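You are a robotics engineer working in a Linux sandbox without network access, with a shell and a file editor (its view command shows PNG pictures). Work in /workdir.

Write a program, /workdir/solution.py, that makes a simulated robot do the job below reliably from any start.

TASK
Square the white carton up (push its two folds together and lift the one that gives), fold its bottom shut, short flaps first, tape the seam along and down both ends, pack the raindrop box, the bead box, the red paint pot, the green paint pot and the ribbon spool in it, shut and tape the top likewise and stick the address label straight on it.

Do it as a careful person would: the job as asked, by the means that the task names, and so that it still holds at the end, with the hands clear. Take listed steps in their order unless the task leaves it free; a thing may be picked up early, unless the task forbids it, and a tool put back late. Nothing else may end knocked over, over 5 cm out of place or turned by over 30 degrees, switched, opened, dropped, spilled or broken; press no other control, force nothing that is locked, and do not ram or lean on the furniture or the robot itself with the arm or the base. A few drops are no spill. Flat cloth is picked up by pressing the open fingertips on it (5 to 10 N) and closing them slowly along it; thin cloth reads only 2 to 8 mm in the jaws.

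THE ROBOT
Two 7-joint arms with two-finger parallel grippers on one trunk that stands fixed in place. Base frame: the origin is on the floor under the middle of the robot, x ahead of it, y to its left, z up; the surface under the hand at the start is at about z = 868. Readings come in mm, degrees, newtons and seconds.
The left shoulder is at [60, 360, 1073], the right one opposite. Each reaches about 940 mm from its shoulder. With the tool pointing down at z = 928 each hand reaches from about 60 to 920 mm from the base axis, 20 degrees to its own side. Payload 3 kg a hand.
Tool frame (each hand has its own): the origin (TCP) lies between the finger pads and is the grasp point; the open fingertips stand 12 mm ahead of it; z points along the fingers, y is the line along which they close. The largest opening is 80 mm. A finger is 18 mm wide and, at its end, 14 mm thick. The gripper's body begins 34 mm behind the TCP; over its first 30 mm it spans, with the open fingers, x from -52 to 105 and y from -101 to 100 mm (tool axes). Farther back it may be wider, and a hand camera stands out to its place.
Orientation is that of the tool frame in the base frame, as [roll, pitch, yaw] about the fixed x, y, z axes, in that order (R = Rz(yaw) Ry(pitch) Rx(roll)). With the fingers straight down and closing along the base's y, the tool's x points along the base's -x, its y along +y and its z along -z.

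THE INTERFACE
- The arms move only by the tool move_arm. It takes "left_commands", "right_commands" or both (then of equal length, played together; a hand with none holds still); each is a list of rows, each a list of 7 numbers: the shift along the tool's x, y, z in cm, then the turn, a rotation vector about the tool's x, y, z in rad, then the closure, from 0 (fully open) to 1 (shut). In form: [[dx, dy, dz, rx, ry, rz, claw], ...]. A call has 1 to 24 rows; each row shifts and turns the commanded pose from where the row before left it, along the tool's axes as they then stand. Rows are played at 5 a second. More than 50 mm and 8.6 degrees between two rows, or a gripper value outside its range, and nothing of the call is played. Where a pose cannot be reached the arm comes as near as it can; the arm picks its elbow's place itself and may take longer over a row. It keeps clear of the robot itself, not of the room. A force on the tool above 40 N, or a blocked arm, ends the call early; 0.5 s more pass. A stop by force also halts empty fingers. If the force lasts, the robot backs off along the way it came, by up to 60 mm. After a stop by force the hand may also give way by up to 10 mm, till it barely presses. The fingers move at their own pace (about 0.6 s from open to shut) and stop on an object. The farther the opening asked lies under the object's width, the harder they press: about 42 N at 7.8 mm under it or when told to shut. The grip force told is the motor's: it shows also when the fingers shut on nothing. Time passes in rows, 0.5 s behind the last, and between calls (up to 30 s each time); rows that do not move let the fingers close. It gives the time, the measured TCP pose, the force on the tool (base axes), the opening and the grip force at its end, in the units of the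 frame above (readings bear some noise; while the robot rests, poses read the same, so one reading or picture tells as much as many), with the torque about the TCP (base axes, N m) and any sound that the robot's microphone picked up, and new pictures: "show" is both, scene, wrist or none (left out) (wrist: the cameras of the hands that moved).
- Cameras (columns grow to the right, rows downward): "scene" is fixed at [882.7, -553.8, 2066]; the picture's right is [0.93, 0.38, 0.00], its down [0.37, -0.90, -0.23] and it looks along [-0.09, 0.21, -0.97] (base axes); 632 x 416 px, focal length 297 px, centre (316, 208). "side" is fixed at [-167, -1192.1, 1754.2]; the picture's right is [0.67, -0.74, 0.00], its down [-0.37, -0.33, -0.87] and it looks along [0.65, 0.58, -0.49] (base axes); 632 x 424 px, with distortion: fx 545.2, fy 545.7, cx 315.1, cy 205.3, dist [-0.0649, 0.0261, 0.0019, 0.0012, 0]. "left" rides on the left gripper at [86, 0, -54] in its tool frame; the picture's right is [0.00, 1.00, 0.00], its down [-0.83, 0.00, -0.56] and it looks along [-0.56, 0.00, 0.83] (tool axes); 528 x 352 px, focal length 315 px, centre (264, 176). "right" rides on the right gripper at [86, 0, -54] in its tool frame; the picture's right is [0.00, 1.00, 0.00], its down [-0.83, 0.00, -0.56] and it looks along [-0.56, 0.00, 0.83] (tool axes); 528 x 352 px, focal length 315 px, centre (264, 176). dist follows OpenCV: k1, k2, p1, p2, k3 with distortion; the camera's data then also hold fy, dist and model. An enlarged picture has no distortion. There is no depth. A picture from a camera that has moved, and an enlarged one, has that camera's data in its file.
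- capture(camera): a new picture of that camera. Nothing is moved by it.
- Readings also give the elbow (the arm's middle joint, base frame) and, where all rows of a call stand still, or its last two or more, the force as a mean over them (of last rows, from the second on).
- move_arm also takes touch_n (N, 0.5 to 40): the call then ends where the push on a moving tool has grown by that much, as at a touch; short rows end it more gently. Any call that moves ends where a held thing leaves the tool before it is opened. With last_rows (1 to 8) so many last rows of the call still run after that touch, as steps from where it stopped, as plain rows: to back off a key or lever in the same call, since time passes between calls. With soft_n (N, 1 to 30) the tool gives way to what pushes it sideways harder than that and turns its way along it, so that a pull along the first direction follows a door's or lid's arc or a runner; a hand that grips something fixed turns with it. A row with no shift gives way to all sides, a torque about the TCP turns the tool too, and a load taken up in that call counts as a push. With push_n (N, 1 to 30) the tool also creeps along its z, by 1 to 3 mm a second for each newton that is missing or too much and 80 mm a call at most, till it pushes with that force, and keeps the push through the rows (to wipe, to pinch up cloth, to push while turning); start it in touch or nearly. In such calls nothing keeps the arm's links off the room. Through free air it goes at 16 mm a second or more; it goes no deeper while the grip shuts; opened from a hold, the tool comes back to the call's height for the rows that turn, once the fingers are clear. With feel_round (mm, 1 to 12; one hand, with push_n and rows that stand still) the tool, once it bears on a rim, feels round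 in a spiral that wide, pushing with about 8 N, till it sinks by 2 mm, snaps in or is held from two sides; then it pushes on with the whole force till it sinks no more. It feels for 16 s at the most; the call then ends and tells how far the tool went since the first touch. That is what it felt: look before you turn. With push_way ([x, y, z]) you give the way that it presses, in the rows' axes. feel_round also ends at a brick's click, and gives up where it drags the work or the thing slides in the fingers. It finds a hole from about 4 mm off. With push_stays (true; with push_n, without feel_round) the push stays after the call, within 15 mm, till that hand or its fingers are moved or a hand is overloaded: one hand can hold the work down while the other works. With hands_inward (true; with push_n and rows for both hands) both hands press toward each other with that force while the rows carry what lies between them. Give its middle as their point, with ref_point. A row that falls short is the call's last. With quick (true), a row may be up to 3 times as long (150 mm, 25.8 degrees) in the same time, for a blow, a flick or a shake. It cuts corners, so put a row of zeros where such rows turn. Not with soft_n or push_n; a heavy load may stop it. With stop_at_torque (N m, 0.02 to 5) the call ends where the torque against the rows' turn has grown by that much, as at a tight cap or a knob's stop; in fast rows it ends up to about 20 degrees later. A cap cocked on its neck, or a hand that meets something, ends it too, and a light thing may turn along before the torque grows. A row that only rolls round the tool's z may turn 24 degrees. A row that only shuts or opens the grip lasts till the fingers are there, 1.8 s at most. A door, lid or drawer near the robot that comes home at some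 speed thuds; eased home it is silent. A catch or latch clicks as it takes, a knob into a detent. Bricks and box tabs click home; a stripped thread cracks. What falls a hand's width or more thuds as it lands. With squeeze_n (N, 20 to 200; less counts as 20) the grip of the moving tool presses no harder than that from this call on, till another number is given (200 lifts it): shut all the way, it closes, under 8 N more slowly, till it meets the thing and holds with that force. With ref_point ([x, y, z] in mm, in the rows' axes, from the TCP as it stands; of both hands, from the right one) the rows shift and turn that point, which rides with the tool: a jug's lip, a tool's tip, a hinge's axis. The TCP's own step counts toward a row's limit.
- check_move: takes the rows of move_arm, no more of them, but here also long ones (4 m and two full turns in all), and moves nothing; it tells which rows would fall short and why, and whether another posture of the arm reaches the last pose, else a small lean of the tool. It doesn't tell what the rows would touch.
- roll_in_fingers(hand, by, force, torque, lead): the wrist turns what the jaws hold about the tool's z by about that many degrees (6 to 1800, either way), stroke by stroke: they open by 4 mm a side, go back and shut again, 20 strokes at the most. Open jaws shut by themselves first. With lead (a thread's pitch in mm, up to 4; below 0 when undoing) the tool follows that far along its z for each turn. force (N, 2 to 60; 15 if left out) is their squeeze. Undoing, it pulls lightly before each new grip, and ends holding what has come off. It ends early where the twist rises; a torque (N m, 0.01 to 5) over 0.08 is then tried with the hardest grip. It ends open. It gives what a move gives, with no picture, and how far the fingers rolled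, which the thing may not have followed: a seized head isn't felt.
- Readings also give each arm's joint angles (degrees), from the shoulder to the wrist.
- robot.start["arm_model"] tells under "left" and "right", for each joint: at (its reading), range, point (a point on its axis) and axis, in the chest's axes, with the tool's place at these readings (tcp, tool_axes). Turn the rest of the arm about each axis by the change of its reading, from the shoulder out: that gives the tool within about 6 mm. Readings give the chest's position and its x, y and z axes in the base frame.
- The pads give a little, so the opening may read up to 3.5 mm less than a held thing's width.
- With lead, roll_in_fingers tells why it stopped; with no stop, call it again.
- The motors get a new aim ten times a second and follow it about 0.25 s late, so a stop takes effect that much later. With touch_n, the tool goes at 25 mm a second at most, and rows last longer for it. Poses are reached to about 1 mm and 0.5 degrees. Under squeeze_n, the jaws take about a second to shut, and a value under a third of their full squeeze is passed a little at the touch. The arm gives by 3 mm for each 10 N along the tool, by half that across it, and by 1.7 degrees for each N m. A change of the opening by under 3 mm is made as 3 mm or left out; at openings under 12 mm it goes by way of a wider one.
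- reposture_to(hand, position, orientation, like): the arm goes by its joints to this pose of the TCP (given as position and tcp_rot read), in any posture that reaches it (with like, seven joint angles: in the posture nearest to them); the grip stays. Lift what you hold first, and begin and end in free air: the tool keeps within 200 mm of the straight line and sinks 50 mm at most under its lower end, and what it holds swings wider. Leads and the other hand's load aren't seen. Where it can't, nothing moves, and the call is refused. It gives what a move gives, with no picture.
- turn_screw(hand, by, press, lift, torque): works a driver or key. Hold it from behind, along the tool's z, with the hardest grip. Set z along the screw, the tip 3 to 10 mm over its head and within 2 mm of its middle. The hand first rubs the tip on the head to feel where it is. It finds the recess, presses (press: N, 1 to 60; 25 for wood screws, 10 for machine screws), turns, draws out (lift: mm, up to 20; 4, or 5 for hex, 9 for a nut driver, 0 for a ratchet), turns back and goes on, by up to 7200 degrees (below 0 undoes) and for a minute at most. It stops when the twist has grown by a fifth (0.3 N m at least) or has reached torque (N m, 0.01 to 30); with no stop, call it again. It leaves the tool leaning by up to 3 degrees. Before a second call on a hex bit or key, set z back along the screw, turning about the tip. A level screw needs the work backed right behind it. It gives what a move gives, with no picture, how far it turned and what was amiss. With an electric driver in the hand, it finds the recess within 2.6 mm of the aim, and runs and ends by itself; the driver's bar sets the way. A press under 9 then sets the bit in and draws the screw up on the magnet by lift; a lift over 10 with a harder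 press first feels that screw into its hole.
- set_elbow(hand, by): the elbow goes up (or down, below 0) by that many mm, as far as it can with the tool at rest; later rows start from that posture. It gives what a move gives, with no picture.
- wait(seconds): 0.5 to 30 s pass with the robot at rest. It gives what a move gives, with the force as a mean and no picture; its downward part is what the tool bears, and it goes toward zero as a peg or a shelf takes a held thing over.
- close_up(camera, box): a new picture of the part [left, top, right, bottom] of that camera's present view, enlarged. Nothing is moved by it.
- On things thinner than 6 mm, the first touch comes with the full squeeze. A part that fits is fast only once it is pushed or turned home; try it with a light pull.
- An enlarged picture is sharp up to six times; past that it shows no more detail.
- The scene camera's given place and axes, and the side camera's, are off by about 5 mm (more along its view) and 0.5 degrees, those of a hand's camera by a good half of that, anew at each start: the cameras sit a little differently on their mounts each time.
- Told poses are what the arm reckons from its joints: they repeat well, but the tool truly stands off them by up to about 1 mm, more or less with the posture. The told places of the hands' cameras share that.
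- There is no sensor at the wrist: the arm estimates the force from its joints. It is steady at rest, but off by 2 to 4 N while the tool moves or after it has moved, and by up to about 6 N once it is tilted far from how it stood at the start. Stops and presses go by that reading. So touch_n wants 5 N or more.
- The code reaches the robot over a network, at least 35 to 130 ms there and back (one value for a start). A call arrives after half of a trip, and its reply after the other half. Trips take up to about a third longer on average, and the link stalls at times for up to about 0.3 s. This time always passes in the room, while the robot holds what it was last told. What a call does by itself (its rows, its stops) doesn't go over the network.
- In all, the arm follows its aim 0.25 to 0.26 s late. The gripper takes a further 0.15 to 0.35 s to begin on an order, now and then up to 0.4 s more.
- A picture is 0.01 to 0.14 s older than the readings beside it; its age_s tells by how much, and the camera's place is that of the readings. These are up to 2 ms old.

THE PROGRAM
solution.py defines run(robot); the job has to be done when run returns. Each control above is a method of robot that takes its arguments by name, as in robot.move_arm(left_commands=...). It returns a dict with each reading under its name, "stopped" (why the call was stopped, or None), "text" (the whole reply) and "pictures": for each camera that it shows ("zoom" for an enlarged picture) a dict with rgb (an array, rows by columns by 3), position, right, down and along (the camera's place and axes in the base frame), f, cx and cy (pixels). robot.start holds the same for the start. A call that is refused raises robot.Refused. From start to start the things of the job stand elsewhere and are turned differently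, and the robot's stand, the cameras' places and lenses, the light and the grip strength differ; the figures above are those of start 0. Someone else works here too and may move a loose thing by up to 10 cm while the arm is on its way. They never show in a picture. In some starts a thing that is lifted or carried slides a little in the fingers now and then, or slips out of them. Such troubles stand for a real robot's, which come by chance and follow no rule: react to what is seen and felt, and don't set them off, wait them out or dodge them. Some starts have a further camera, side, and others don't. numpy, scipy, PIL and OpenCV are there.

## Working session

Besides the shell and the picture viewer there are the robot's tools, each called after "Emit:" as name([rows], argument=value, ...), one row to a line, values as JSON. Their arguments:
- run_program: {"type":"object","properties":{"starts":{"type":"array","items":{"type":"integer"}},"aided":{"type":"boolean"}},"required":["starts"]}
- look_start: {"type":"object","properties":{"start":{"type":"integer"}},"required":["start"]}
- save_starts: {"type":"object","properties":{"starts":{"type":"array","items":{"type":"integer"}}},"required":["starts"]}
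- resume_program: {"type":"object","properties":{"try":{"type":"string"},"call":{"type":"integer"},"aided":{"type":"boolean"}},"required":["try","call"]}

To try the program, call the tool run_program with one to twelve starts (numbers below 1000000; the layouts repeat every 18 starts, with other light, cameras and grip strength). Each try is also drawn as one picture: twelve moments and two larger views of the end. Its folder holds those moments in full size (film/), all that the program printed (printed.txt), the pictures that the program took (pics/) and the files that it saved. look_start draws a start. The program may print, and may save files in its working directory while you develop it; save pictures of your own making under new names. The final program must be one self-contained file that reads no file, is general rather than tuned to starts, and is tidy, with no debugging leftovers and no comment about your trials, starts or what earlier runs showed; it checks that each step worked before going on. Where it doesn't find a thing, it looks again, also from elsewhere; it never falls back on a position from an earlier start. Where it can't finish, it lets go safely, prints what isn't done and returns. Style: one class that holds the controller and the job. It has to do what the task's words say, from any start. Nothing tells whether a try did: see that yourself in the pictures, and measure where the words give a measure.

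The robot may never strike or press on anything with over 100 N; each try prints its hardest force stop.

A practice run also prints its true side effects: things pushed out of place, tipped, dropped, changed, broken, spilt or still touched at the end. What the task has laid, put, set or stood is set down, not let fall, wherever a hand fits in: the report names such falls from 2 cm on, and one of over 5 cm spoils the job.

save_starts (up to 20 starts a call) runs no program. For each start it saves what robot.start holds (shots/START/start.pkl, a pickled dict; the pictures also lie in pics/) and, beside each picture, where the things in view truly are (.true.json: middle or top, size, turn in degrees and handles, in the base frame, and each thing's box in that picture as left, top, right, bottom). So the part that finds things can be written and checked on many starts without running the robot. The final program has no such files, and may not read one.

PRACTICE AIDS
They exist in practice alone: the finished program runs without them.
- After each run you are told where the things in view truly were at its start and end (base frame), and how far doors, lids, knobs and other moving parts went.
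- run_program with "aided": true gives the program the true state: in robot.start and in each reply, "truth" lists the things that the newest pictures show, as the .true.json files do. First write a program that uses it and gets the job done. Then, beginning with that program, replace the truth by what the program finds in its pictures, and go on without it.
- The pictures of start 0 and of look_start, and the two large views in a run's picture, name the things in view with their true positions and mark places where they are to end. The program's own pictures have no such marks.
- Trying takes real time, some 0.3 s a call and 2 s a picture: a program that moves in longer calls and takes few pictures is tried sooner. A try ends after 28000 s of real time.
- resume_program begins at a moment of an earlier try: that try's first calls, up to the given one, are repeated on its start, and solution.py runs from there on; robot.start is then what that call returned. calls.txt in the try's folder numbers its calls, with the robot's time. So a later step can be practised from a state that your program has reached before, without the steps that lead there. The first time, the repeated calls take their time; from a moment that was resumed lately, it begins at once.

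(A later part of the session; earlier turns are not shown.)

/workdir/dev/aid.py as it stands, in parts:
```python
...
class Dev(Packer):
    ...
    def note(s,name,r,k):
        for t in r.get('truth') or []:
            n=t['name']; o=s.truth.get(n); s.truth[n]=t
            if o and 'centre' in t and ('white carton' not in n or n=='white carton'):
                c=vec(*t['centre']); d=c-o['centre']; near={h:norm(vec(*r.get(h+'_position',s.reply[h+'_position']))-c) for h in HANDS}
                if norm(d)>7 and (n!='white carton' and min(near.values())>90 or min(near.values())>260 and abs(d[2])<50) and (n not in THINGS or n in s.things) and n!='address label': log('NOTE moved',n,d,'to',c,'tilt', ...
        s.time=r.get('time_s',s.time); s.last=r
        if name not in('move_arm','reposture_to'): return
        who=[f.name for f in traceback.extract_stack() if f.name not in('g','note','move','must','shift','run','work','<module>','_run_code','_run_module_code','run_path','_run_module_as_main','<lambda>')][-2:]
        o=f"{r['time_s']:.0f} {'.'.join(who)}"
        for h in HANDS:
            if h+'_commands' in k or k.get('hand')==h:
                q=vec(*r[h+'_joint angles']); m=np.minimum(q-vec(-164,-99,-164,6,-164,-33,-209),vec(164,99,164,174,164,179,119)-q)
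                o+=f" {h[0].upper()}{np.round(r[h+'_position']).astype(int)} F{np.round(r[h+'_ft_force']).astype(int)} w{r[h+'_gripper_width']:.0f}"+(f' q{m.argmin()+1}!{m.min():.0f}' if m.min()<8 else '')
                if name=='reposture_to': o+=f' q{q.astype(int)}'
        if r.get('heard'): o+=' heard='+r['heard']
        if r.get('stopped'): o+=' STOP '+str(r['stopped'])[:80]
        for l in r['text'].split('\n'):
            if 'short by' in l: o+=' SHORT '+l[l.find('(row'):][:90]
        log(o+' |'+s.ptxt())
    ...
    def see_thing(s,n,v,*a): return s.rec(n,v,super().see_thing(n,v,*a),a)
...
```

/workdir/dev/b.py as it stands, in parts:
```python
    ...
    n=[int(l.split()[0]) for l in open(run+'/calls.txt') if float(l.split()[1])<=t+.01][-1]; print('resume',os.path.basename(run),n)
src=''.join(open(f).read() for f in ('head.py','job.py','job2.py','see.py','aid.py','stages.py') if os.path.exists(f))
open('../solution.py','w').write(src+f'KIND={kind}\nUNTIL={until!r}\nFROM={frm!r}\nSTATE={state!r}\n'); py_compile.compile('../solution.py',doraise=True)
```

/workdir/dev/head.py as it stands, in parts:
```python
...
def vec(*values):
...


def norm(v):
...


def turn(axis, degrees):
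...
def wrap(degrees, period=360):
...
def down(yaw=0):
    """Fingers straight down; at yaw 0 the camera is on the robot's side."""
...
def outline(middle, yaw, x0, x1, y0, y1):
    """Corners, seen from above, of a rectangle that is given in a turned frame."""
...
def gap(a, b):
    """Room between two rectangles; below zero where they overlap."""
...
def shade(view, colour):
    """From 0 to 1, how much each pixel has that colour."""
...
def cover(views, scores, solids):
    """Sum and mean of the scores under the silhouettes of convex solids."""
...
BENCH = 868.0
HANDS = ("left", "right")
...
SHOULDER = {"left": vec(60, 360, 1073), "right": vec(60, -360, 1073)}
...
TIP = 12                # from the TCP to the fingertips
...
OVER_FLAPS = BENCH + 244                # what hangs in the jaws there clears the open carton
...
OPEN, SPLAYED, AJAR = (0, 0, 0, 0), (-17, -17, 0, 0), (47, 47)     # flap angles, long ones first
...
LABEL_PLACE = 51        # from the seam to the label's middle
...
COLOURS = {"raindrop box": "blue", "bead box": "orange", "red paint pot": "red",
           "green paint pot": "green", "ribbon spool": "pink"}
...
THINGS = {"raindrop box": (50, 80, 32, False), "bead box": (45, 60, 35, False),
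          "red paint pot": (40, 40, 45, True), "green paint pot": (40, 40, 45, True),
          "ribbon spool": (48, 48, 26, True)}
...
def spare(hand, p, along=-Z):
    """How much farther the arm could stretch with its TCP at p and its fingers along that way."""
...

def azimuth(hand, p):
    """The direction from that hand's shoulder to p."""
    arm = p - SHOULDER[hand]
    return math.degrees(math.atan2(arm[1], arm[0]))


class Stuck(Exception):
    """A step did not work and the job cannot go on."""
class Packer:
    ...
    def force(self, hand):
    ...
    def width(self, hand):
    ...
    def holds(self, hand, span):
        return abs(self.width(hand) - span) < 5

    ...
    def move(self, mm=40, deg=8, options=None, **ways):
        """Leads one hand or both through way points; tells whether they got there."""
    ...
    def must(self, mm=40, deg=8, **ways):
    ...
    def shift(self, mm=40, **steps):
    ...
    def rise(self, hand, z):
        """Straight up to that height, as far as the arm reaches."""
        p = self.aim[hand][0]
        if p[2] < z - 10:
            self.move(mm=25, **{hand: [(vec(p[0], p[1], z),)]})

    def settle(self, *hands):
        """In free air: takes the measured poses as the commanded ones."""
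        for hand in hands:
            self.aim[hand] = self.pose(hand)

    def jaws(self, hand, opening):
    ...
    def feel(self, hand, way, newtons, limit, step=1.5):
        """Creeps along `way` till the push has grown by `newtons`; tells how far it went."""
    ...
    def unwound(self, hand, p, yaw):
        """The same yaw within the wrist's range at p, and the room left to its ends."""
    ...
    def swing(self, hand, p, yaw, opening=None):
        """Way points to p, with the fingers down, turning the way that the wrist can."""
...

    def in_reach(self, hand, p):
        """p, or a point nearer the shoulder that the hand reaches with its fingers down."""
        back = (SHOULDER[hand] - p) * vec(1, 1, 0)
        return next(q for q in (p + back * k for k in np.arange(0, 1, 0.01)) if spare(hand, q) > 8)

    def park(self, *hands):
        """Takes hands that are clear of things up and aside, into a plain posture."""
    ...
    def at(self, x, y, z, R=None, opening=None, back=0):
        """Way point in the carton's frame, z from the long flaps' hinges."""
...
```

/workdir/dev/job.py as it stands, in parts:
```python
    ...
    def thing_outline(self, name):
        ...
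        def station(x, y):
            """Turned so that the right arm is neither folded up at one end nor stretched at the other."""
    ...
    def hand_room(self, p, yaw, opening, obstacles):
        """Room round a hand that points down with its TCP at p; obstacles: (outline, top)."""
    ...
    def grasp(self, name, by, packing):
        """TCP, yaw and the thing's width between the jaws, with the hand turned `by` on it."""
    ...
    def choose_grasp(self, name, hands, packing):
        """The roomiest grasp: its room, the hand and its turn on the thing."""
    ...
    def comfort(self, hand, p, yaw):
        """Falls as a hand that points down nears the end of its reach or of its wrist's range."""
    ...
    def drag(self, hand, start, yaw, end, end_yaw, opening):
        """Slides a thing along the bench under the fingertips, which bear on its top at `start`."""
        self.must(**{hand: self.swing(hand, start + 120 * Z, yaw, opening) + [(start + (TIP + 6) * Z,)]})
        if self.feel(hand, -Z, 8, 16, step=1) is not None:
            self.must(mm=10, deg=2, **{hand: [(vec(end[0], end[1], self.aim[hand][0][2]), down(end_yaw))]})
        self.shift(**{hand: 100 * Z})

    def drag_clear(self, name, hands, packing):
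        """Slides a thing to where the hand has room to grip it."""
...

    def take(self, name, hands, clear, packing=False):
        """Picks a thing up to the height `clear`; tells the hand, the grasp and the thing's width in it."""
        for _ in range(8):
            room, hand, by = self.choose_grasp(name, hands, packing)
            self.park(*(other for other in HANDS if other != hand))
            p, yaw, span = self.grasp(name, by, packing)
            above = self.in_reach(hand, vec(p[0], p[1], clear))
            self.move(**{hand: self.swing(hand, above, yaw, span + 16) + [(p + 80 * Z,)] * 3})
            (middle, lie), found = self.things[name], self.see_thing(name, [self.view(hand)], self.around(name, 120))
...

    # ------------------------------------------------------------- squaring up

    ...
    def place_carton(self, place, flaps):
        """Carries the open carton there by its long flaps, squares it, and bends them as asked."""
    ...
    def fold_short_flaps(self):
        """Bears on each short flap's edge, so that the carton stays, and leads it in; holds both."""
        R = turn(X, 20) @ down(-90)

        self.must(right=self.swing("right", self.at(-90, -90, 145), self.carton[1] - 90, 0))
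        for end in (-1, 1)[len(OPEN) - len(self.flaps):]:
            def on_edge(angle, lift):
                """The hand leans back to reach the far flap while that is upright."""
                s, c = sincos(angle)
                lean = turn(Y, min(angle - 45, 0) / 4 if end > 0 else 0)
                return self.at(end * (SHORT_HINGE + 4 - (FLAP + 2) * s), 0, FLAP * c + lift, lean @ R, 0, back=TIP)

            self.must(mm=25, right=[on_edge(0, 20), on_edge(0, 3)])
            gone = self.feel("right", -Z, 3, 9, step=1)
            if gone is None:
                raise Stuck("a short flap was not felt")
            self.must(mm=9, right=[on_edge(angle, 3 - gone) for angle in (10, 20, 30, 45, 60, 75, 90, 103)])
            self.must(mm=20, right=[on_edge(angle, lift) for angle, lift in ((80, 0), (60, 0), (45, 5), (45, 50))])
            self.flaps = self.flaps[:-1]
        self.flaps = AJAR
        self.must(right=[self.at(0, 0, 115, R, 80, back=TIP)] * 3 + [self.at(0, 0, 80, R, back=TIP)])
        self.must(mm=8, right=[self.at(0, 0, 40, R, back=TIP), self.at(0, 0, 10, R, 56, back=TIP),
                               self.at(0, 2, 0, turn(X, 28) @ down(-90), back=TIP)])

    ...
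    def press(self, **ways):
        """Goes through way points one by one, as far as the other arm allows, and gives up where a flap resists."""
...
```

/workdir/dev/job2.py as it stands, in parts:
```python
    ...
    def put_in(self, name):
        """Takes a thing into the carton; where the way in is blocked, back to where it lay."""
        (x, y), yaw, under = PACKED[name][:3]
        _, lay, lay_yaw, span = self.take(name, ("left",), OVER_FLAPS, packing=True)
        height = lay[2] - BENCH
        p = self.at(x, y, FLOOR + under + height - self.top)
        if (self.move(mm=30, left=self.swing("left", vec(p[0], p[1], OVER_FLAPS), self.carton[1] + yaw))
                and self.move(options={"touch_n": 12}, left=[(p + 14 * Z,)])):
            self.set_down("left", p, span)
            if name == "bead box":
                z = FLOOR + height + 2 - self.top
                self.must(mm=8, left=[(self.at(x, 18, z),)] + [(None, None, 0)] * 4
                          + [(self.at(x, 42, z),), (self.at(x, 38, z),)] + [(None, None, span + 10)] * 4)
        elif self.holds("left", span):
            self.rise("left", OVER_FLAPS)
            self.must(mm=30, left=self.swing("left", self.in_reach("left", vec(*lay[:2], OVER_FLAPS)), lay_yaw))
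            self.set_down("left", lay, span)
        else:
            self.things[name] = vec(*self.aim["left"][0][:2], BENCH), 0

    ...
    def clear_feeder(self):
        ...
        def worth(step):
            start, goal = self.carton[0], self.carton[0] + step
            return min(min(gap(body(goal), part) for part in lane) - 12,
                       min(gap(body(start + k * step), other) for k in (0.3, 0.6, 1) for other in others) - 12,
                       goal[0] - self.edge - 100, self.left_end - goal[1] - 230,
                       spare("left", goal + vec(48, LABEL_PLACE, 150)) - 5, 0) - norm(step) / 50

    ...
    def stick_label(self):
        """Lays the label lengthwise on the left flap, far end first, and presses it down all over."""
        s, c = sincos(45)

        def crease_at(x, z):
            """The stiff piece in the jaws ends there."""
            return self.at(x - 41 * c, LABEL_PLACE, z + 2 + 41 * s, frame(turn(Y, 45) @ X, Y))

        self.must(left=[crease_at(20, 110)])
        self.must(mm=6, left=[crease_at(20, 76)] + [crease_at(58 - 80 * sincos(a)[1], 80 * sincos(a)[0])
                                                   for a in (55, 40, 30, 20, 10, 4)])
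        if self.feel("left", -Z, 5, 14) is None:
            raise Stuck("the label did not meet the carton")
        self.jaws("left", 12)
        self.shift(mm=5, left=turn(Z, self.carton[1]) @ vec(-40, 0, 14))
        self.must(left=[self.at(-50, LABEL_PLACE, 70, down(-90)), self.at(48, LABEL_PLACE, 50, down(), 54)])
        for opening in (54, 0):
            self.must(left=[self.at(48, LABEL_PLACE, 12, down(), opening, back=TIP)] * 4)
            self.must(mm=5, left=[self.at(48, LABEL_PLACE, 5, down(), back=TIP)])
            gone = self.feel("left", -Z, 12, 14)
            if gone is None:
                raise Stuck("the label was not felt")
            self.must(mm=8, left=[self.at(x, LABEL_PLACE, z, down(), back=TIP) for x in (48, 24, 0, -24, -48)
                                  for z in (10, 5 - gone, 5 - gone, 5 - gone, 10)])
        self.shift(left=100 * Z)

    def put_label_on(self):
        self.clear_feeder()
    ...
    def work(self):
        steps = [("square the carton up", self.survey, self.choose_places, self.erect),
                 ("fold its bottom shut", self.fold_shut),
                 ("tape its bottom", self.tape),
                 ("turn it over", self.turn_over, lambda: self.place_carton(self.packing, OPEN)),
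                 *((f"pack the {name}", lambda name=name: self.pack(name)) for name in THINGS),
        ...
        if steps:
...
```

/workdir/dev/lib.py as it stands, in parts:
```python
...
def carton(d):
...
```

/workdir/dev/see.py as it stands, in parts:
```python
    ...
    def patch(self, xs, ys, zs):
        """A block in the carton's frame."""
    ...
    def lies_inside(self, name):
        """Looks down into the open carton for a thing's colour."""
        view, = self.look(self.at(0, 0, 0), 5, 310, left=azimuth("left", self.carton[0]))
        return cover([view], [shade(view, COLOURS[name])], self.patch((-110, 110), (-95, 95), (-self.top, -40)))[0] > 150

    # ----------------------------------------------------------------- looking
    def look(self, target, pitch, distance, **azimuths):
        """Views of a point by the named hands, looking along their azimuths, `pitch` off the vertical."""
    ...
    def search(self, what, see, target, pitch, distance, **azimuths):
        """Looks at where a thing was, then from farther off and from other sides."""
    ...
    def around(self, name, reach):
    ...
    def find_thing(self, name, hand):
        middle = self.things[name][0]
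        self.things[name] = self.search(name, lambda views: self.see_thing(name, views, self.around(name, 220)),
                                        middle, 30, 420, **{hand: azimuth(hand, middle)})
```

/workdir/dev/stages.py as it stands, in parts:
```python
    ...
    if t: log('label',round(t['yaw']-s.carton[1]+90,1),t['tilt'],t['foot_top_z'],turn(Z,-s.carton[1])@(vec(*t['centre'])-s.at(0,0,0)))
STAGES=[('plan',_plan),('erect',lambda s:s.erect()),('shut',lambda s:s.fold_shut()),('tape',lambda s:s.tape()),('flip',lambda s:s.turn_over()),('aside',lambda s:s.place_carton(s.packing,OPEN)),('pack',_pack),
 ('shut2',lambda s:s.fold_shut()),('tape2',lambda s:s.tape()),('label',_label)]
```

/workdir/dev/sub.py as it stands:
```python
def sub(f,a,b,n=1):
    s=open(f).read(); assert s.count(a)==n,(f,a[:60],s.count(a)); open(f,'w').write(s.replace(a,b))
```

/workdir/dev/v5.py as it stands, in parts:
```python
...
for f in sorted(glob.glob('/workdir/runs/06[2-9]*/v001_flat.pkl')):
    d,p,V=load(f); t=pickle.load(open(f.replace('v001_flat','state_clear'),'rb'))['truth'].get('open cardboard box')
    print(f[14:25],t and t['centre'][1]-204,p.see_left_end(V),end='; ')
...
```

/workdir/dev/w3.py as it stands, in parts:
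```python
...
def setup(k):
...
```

View /workdir/pics/s.png

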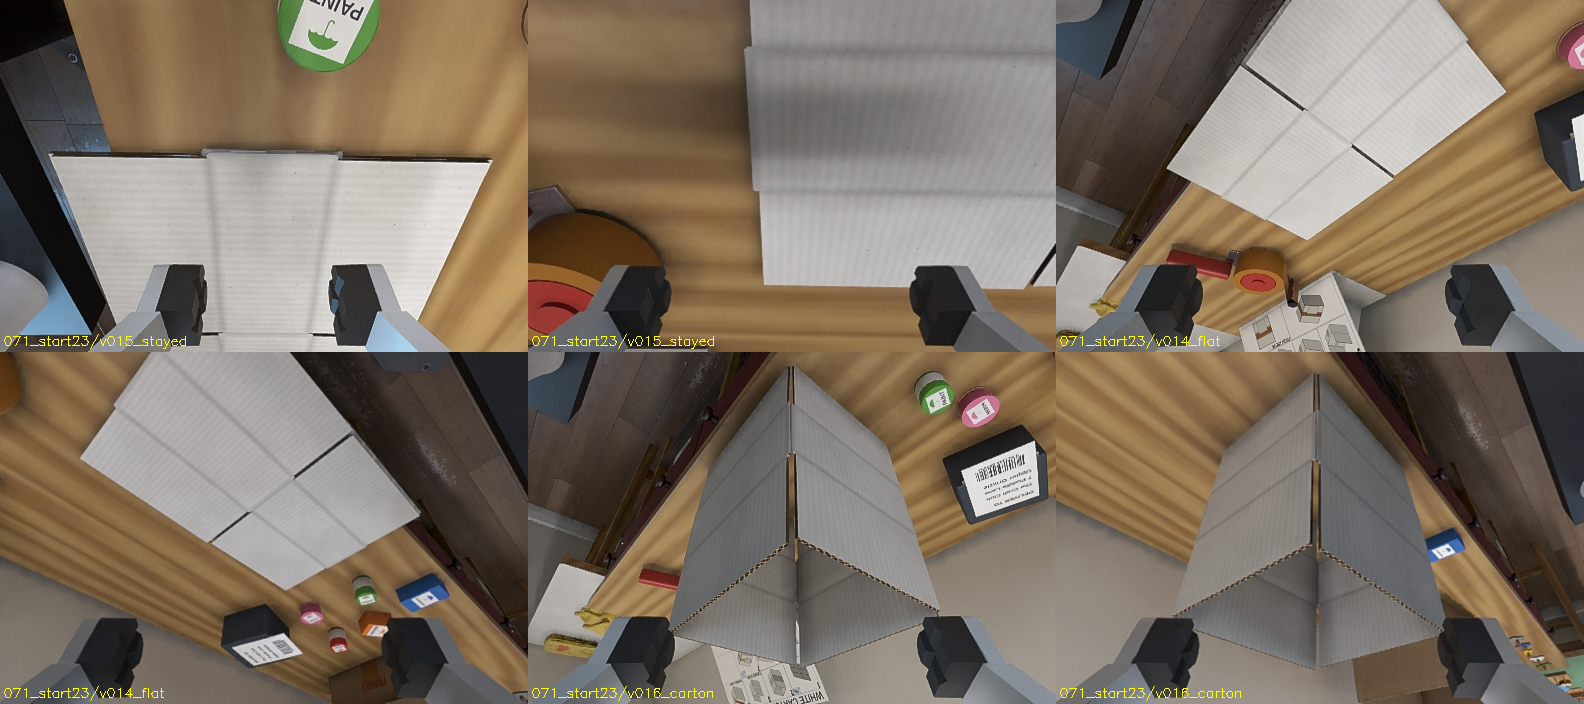

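```bash
cd /workdir/dev; cp head.py job.py job2.py see.py aid.py bak/
cat > t1.py <<'E'
from sub import sub
sub('head.py','''        return abs(self.width(hand) - span) < 5''','''        return span - 7.5 < self.width(hand) < span + 6''')
sub('head.py','''        """Straight up to that height, as far as the arm reaches."""
        p = self.aim[hand][0]
        if p[2] < z - 10:
            self.move(mm=25, **{hand: [(vec(p[0], p[1], z),)]})
''','''        """Up to that height: straight as far as the arm reaches, then toward the shoulder."""
        p, R = self.aim[hand]
        if p[2] < z - 10:
            self.move(mm=25, **{hand: [(in_reach(hand, vec(p[0], p[1], height), R[:, 2]),)
                                       for height in np.linspace(p[2], z, 4)[1:]]})
''')
sub('head.py','''    def in_reach(self, hand, p):
        """p, or a point nearer the shoulder that the hand reaches with its fingers down."""
        back = (SHOULDER[hand] - p) * vec(1, 1, 0)
        return next(q for q in (p + back * k for k in np.arange(0, 1, 0.01)) if spare(hand, q) > 8)
''','''    def travel(self, hand, p, yaw, opening=None):
        """Takes a hand over p with its fingers down, high enough to pass all that is on the bench."""
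        low = self.carton is None and max(p[1], self.aim[hand][0][1]) < self.left_end - 135
        z = BENCH + 125 if low else OVER_FLAPS
        self.rise(hand, z)
        return self.move(mm=35, **{hand: self.swing(hand, in_reach(hand, vec(p[0], p[1], z)), yaw, opening)})
''')
sub('head.py','''def azimuth(hand, p):''','''def in_reach(hand, p, along=-Z):
    """p, or a point nearer the shoulder that the hand reaches."""
    back = (SHOULDER[hand] - p) * vec(1, 1, 0)
    return next((q for q in (p + back * k for k in np.arange(0, 1, 0.01)) if spare(hand, q, along) > 8), p)


def azimuth(hand, p):''')
sub('job.py','''        self.must(**{hand: self.swing(hand, start + 120 * Z, yaw, opening) + [(start + (TIP + 6) * Z,)]})
        if self.feel(hand, -Z, 8, 16, step=1) is not None:
            self.must(mm=10, deg=2, **{hand: [(vec(end[0], end[1], self.aim[hand][0][2]), down(end_yaw))]})
        self.shift(**{hand: 100 * Z})
''','''        self.travel(hand, start, yaw, opening)
        if self.descend(hand, start + (TIP + 6) * Z) and self.feel(hand, -Z, 8, 16, step=1):
            self.move(mm=10, deg=2, **{hand: [(vec(end[0], end[1], self.aim[hand][0][2]), down(end_yaw))]})
        self.rise(hand, start[2] + 110)
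''')
sub('head.py','''    def settle(self''','''    def descend(self, hand, p):
        """Down to p, the last part gently; tells whether the way was free."""
        if self.aim[hand][0][2] > p[2] + 70 and not self.move(mm=25, **{hand: [(p + 60 * Z,)]}):
            return False
        return self.move(mm=12, options={"touch_n": 12}, **{hand: [(p,)]})

    def settle(self''')
s=open('job.py').read()
a=s.index('    def take(self, name'); b=s.index('    # ------------------------------------------------------------- squaring up')
s=s[:a]+'''    def take(self, name, hands, packing=False):
        """Picks a thing up; tells the hand, the grasp and the thing's width in it."""
        for _ in range(8):
            room, hand, by = self.choose_grasp(name, hands, packing)
            self.park(*(other for other in HANDS if other != hand))
            p, yaw, span = self.grasp(name, by, packing)
            self.travel(hand, p, yaw, span + 16)
            close = self.hand_room(p + 80 * Z, yaw, span + 16, self.obstacles(but=name)) > 3
            self.move(**{hand: [(p + 80 * Z if close else None,)] * 3})
            (middle, lie), found = self.things[name], self.see_thing(name, [self.view(hand)], self.around(name, 120))
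            if not found:
                self.find_thing(name, hand)
                continue
            self.things[name] = found[0], 0 if THINGS[name][3] else lie + wrap(found[1] - lie, 180)
            if norm(found[0] - middle) > 15 or abs(self.things[name][1] - lie) > 15:
                continue
            if room < 3:
                self.drag_clear(name, (hand,), packing)
                continue
            p, yaw, _ = self.grasp(name, by, packing)
            self.move(**{hand: [(p + 60 * Z, down(yaw))]})
            if self.descend(hand, p):
                self.jaws(hand, span - 9)
                self.rise(hand, p[2] + 15)
                if self.holds(hand, span):
                    return hand, p, yaw, span
                self.move(mm=12, options={"touch_n": 6}, **{hand: [(p,)]})
                self.jaws(hand, span + 16)
        raise Stuck(f"could not pick up the {name}")

    def set_down(self, hand, p, span):
        """Lowers what the hand holds to p, or till it bears, and lets go."""
        if not self.descend(hand, p + 14 * Z):
            raise Stuck("something is in the way")
        self.feel(hand, -Z, 3, 15, step=2.5)
        self.jaws(hand, min(span + 10, 80))

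    def zones(self):
        """The parts of the bench that the work on the carton takes up from now on."""
        zones = [outline(*self.station, -175, 230, -200, 175), outline(*self.packing, -140, 175, -160, 125)]
        if self.carton is None:
            zones += [outline(*self.flat, -160, 160, -330, 130), outline(*self.squaring, -170, 170, -340, 165),
                      outline(vec(self.edge + 120, self.station[0][1]), 0, -170, 170, -170, 170)]
        return zones

    def free_spot(self, name, hand, span):
        """Where, and with which yaw, a hand can leave a thing for the left one to pick up again."""
        obstacles, zones = self.obstacles(but=name), self.zones()
        length = sum(THINGS[name][:2]) - span

        def worth(place):
            p, yaw = vec(place[0], place[1], BENCH + 20), place[2]
            shape = outline(p, yaw, -length / 2, length / 2, -span / 2, span / 2)
            apart = min(gap(shape, other) for other, _ in obstacles)
            room = self.hand_room(p, yaw, span + 16, obstacles)
            lack = min(apart - 8, room - 5, self.unwound(hand, p, yaw)[1] - 15,
                       *(spare(each, p + 110 * Z) - 10 for each in (hand, "left")), 0)
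            return (100 * lack + 10 * min(*(gap(shape, zone) - 10 for zone in zones), 0)
                    + min(apart, 25) + min(room, 14) + self.comfort(hand, p, yaw) - place[1] / 50)

        x, y, yaw = max(itertools.product(np.arange(45, 300, 15) + self.edge, np.arange(-60, self.left_end - 50, 15),
                                          (0, 90, 180, -90)), key=worth)
        return vec(x, y, BENCH), yaw

    def clear_bench(self):
        """Moves the things that lie where the carton is to be worked on, or out of reach."""
        def room(name):
            return min(spare("left", self.things[name][0] + 135 * Z) - 5,
                       *(gap(self.thing_outline(name), zone) for zone in self.zones()))

        for name in sorted(self.things, key=lambda n: -self.things[n][0][1]):
            for _ in range(3):
                if room(name) < 100:
                    self.find_thing(name, "left" if self.things[name][0][1] > -50 else "right")
                if room(name) > 0:
                    break
                hand, p, _, span = self.take(name, HANDS)
                spot, yaw = self.free_spot(name, hand, span)
                self.travel(hand, spot, yaw)
                self.things[name] = spot, yaw + (0 if span == THINGS[name][0] else 90)
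                if self.holds(hand, span):
                    self.set_down(hand, vec(spot[0], spot[1], p[2]), span)
        self.park(*HANDS)

'''+s[b:]
open('job.py','w').write(s)
sub('job.py','''        R = turn(X, 20) @ down(-90)

        self.must(right=self.swing("right", self.at(-90, -90, 145), self.carton[1] - 90, 0))''','''        R = turn(X, 20) @ down(-90)
        self.must(right=self.swing("right", self.at(-90, -90, 145), self.carton[1] - 90, 0))''')
sub('job.py','''            self.must(mm=25, right=[on_edge(0, 20), on_edge(0, 3)])
            gone = self.feel("right", -Z, 3, 9, step=1)
            if gone is None:
                raise Stuck("a short flap was not felt")
            self.must(mm=9, right=[on_edge(angle, 3 - gone) for angle in (10, 20, 30, 45, 60, 75, 90, 103)])
''','''            for first in (0, 14, 28):
                self.must(mm=25, right=[on_edge(first, 20), on_edge(first, 5)])
                free = self.force("right")[2]
                gone = self.feel("right", -Z, 5, 11, step=1)
                if gone:
                    break
            lift = 5 - (gone or 5)
            for angle in range(first + 5, 21, 5):
                self.must(right=[on_edge(angle, lift)])
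                lift += float(np.clip((self.force("right")[2] - free - 6) / 4, -1, 1))
            self.press(right=[on_edge(angle, lift) for angle in (30, 45, 60, 75, 90, 103)])
''')
sub('job2.py','''        _, lay, lay_yaw, span = self.take(name, ("left",), OVER_FLAPS, packing=True)''','''        _, lay, lay_yaw, span = self.take(name, ("left",), packing=True)''')
sub('job2.py','''        if (self.move(mm=30, left=self.swing("left", vec(p[0], p[1], OVER_FLAPS), self.carton[1] + yaw))
                and self.move(options={"touch_n": 12}, left=[(p + 14 * Z,)])):''','''        if (self.travel("left", p, self.carton[1] + yaw) and self.holds("left", span)
                and self.move(options={"touch_n": 12}, left=[(p + 14 * Z,)])):''')
sub('job2.py','''            self.rise("left", OVER_FLAPS)
            self.must(mm=30, left=self.swing("left", self.in_reach("left", vec(*lay[:2], OVER_FLAPS)), lay_yaw))
''','''            self.travel("left", lay, lay_yaw)
''')
sub('job2.py','''        self.shift(left=100 * Z)

    def put_label_on''','''        self.rise("left", self.at(0, 0, 120)[2])

    def put_label_on''')
sub('job2.py','''spare("left", goal + vec(48, LABEL_PLACE, 150)) - 5, 0)''','''spare("left", goal + vec(48, LABEL_PLACE, 160)) - 8, 0)''')
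sub('job2.py','''                 ("turn it over", self.turn_over, lambda: self.place_carton(self.packing, OPEN)),''','''                 ("turn it over", self.turn_over, self.clear_bench, lambda: self.place_carton(self.packing, OPEN)),''')
sub('stages.py','''('aside',lambda s:s.place_carton(s.packing,OPEN))''','''('aside',lambda s:(s.clear_bench(),s.place_carton(s.packing,OPEN)))''')
sub('see.py','''        """Looks down into the open carton for a thing's colour."""
        view, = self.look(self.at(0, 0, 0), 5, 310, left=azimuth("left", self.carton[0]))
        return cover([view], [shade(view, COLOURS[name])], self.patch((-110, 110), (-95, 95), (-self.top, -40)))[0] > 150
''','''        """Looks down into the open carton for a thing's colour, from where the hand is and then from all sides."""
        inside = self.patch((-110, 110), (-95, 95), (-self.top, -40))
        for yaw in (None, 90, -90):
            if yaw:
                self.travel("left", self.carton[0], self.carton[1] + yaw, 80)
            self.move(left=[(None,)] * 2)
            view = self.view("left")
            if cover([view], [shade(view, COLOURS[name])], inside)[0] > 150:
                return True
        return False
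''')
sub('see.py','''        middle = self.things[name][0]
        self.things[name] = self.search(''','''        middle = self.things[name][0]
        self.park(*(other for other in HANDS if other != hand))
        self.rise(hand, OVER_FLAPS)
        self.things[name] = self.search(''')
sub('aid.py','''(n not in THINGS or n in s.things) and n!='address label\'''','''(n not in THINGS or n in s.things) and n!='address label' and 'cardboard' not in n''')
E
python3 t1.py
cat > w4.py <<'E'
from w3 import *
import sys
for k in ([int(a) for a in sys.argv[1:]] or range(18)):
    try: p=setup(k)
    except KeyError as e: print(k,e); continue
    L=[]; t=time.time()
    p.find_thing=lambda n,h:0; p.park=lambda *a:0; p.travel=lambda *a:1; p.holds=lambda *a:1; p.set_down=lambda *a:0; p.drag=lambda h,a,y,b,*_:L.append(f'drag{(b-a)[:2]}')
    def take(name,hands,packing=False):
        for _ in range(3):
            room,hand,by=p.choose_grasp(name,hands,packing)
            if room>=3: break
            p.drag_clear(name,(hand,),packing)
        q,yaw,span=p.grasp(name,by,packing); L.append(f'{name.split()[0]}:{hand[0]}{room:.0f}'+(f'!reach{spare(hand,q+90*Z):.0f}' if spare(hand,q+90*Z)<5 else '')); return hand,q,yaw,span
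    p.take=take; p.clear_bench(); L.append('|'); 
    z={n.split()[0]:int(min(gap(p.thing_outline(n),s) for s in p.zones())) for n in p.things}
    im=np.full((700,1300,3),255,np.uint8); P=lambda o,c:cv2.polylines(im,[np.array([(600-b,1000-a) for a,b in o],np.int32)],True,c,2)
    for s in p.zones(): P(s,(200,200,200))
    for s,_ in p.obstacles(): P(s,(0,0,255))
    cv2.imwrite(f'/workdir/pics/l{k:02d}.png',im[:,100:1000])
    p.carton=p.packing
    for n in THINGS: take(n,('left',),True); del p.things[n]
    print(k,' '.join(L),{a:b for a,b in z.items() if b<5},round(time.time()-t))
E
python3 w4.py
```

```text
0 raindrop:r12 ribbon:r89 | drag[ 0. 30.] raindrop:l30 drag[47.6 27.5] bead:l16 red:l23 green:l24 ribbon:l21 {} 4
1 ribbon:r18 red:r15 | drag[-15. -26.] raindrop:l15 bead:l13 red:l23 green:l9 ribbon:l14 {} 3
2 red:r40 raindrop:r17 | raindrop:l21 bead:l19 red:l27 green:l15 ribbon:l17 {} 3
3 red:r79 raindrop:r9 | drag[26. 15.] raindrop:l15 drag[ 0. 30.] bead:l15 red:l15 green:l14 ribbon:l67 {} 3
4 raindrop:l60 red:r45 green:r12 | drag[15. 26.] raindrop:l26 bead:l24 red:l12 green:l15 ribbon:l51 {} 4
5 raindrop:r11 red:r64 | raindrop:l59 bead:l20 red:l17 green:l23 drag[-15.  26.] ribbon:l14 {} 4
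6 'white carton'
7 raindrop:l34 | raindrop:l21 drag[27.5 47.6] bead:l21 red:l27 green:l16 ribbon:l47 {} 2
8 raindrop:l34 drag[-26.  15.] bead:l19 | drag[26. 15.] raindrop:l15 bead:l12 red:l42 green:l21 ribbon:l45 {} 3
9 green:l47 drag[ 0. 30.] raindrop:l19 | raindrop:l26 bead:l38 red:l26 green:l15 ribbon:l17 {} 4
10 'white carton'
11 drag[-55.   0.] raindrop:l41 red:l20 | raindrop:l30 bead:l5 red:l21 green:l35 ribbon:l30 {} 4
12 ribbon:l14 raindrop:l18 red:r121 green:r57 | raindrop:l24 bead:l11 red:l6 green:l17 ribbon:l17 {} 7
13 drag[-26.  15.] raindrop:l21 red:l41 | raindrop:l50 drag[-30.   0.] bead:l20 red:l14 green:l72 ribbon:l42 {} 5
14 raindrop:r17 red:r19 | raindrop:l13 bead:l7 red:l25 green:l39 ribbon:l22 {} 3
15 'white carton'
16 bead:l9 green:r46 ribbon:r36 red:r172 | raindrop:l41 drag[15. 26.] bead:l8 red:l21 green:l11 ribbon:l15 {} 6
17 drag[-27.5 -47.6] raindrop:l15 | raindrop:l35 bead:l11 red:l16 green:l19 ribbon:l124 {} 2
```

```bash
cd /workdir/dev; cat > t1.py <<'E'
from sub import sub
sub('job.py','''        if not self.descend(hand, p + 14 * Z):
            raise Stuck("something is in the way")
        self.feel(hand, -Z, 3, 15, step=2.5)
''','''        if self.descend(hand, p + 14 * Z):
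            self.feel(hand, -Z, 3, 15, step=2.5)
''')
sub('job.py','''        def room(name):
            return min(spare("left", self.things[name][0] + 135 * Z) - 5,
                       *(gap(self.thing_outline(name), zone) for zone in self.zones()))

''','')
sub('job.py','''                if room(name) < 100:
                    self.find_thing(name, "left" if self.things[name][0][1] > -50 else "right")
                if room(name) > 0:
                    break
''','''                self.find_thing(name, "left" if self.things[name][0][1] > -150 else "right")
                if (min(gap(self.thing_outline(name), zone) for zone in self.zones()) > 0
                        and spare("left", self.things[name][0] + 135 * Z) > 5):
                    break
''')
sub('see.py','''        self.rise(hand, OVER_FLAPS)
''','''        self.rise(hand, BENCH + 125 if self.carton is None else OVER_FLAPS)
''')
E
python3 t1.py; python3 b.py Dev label
```

```text
(no output)
```

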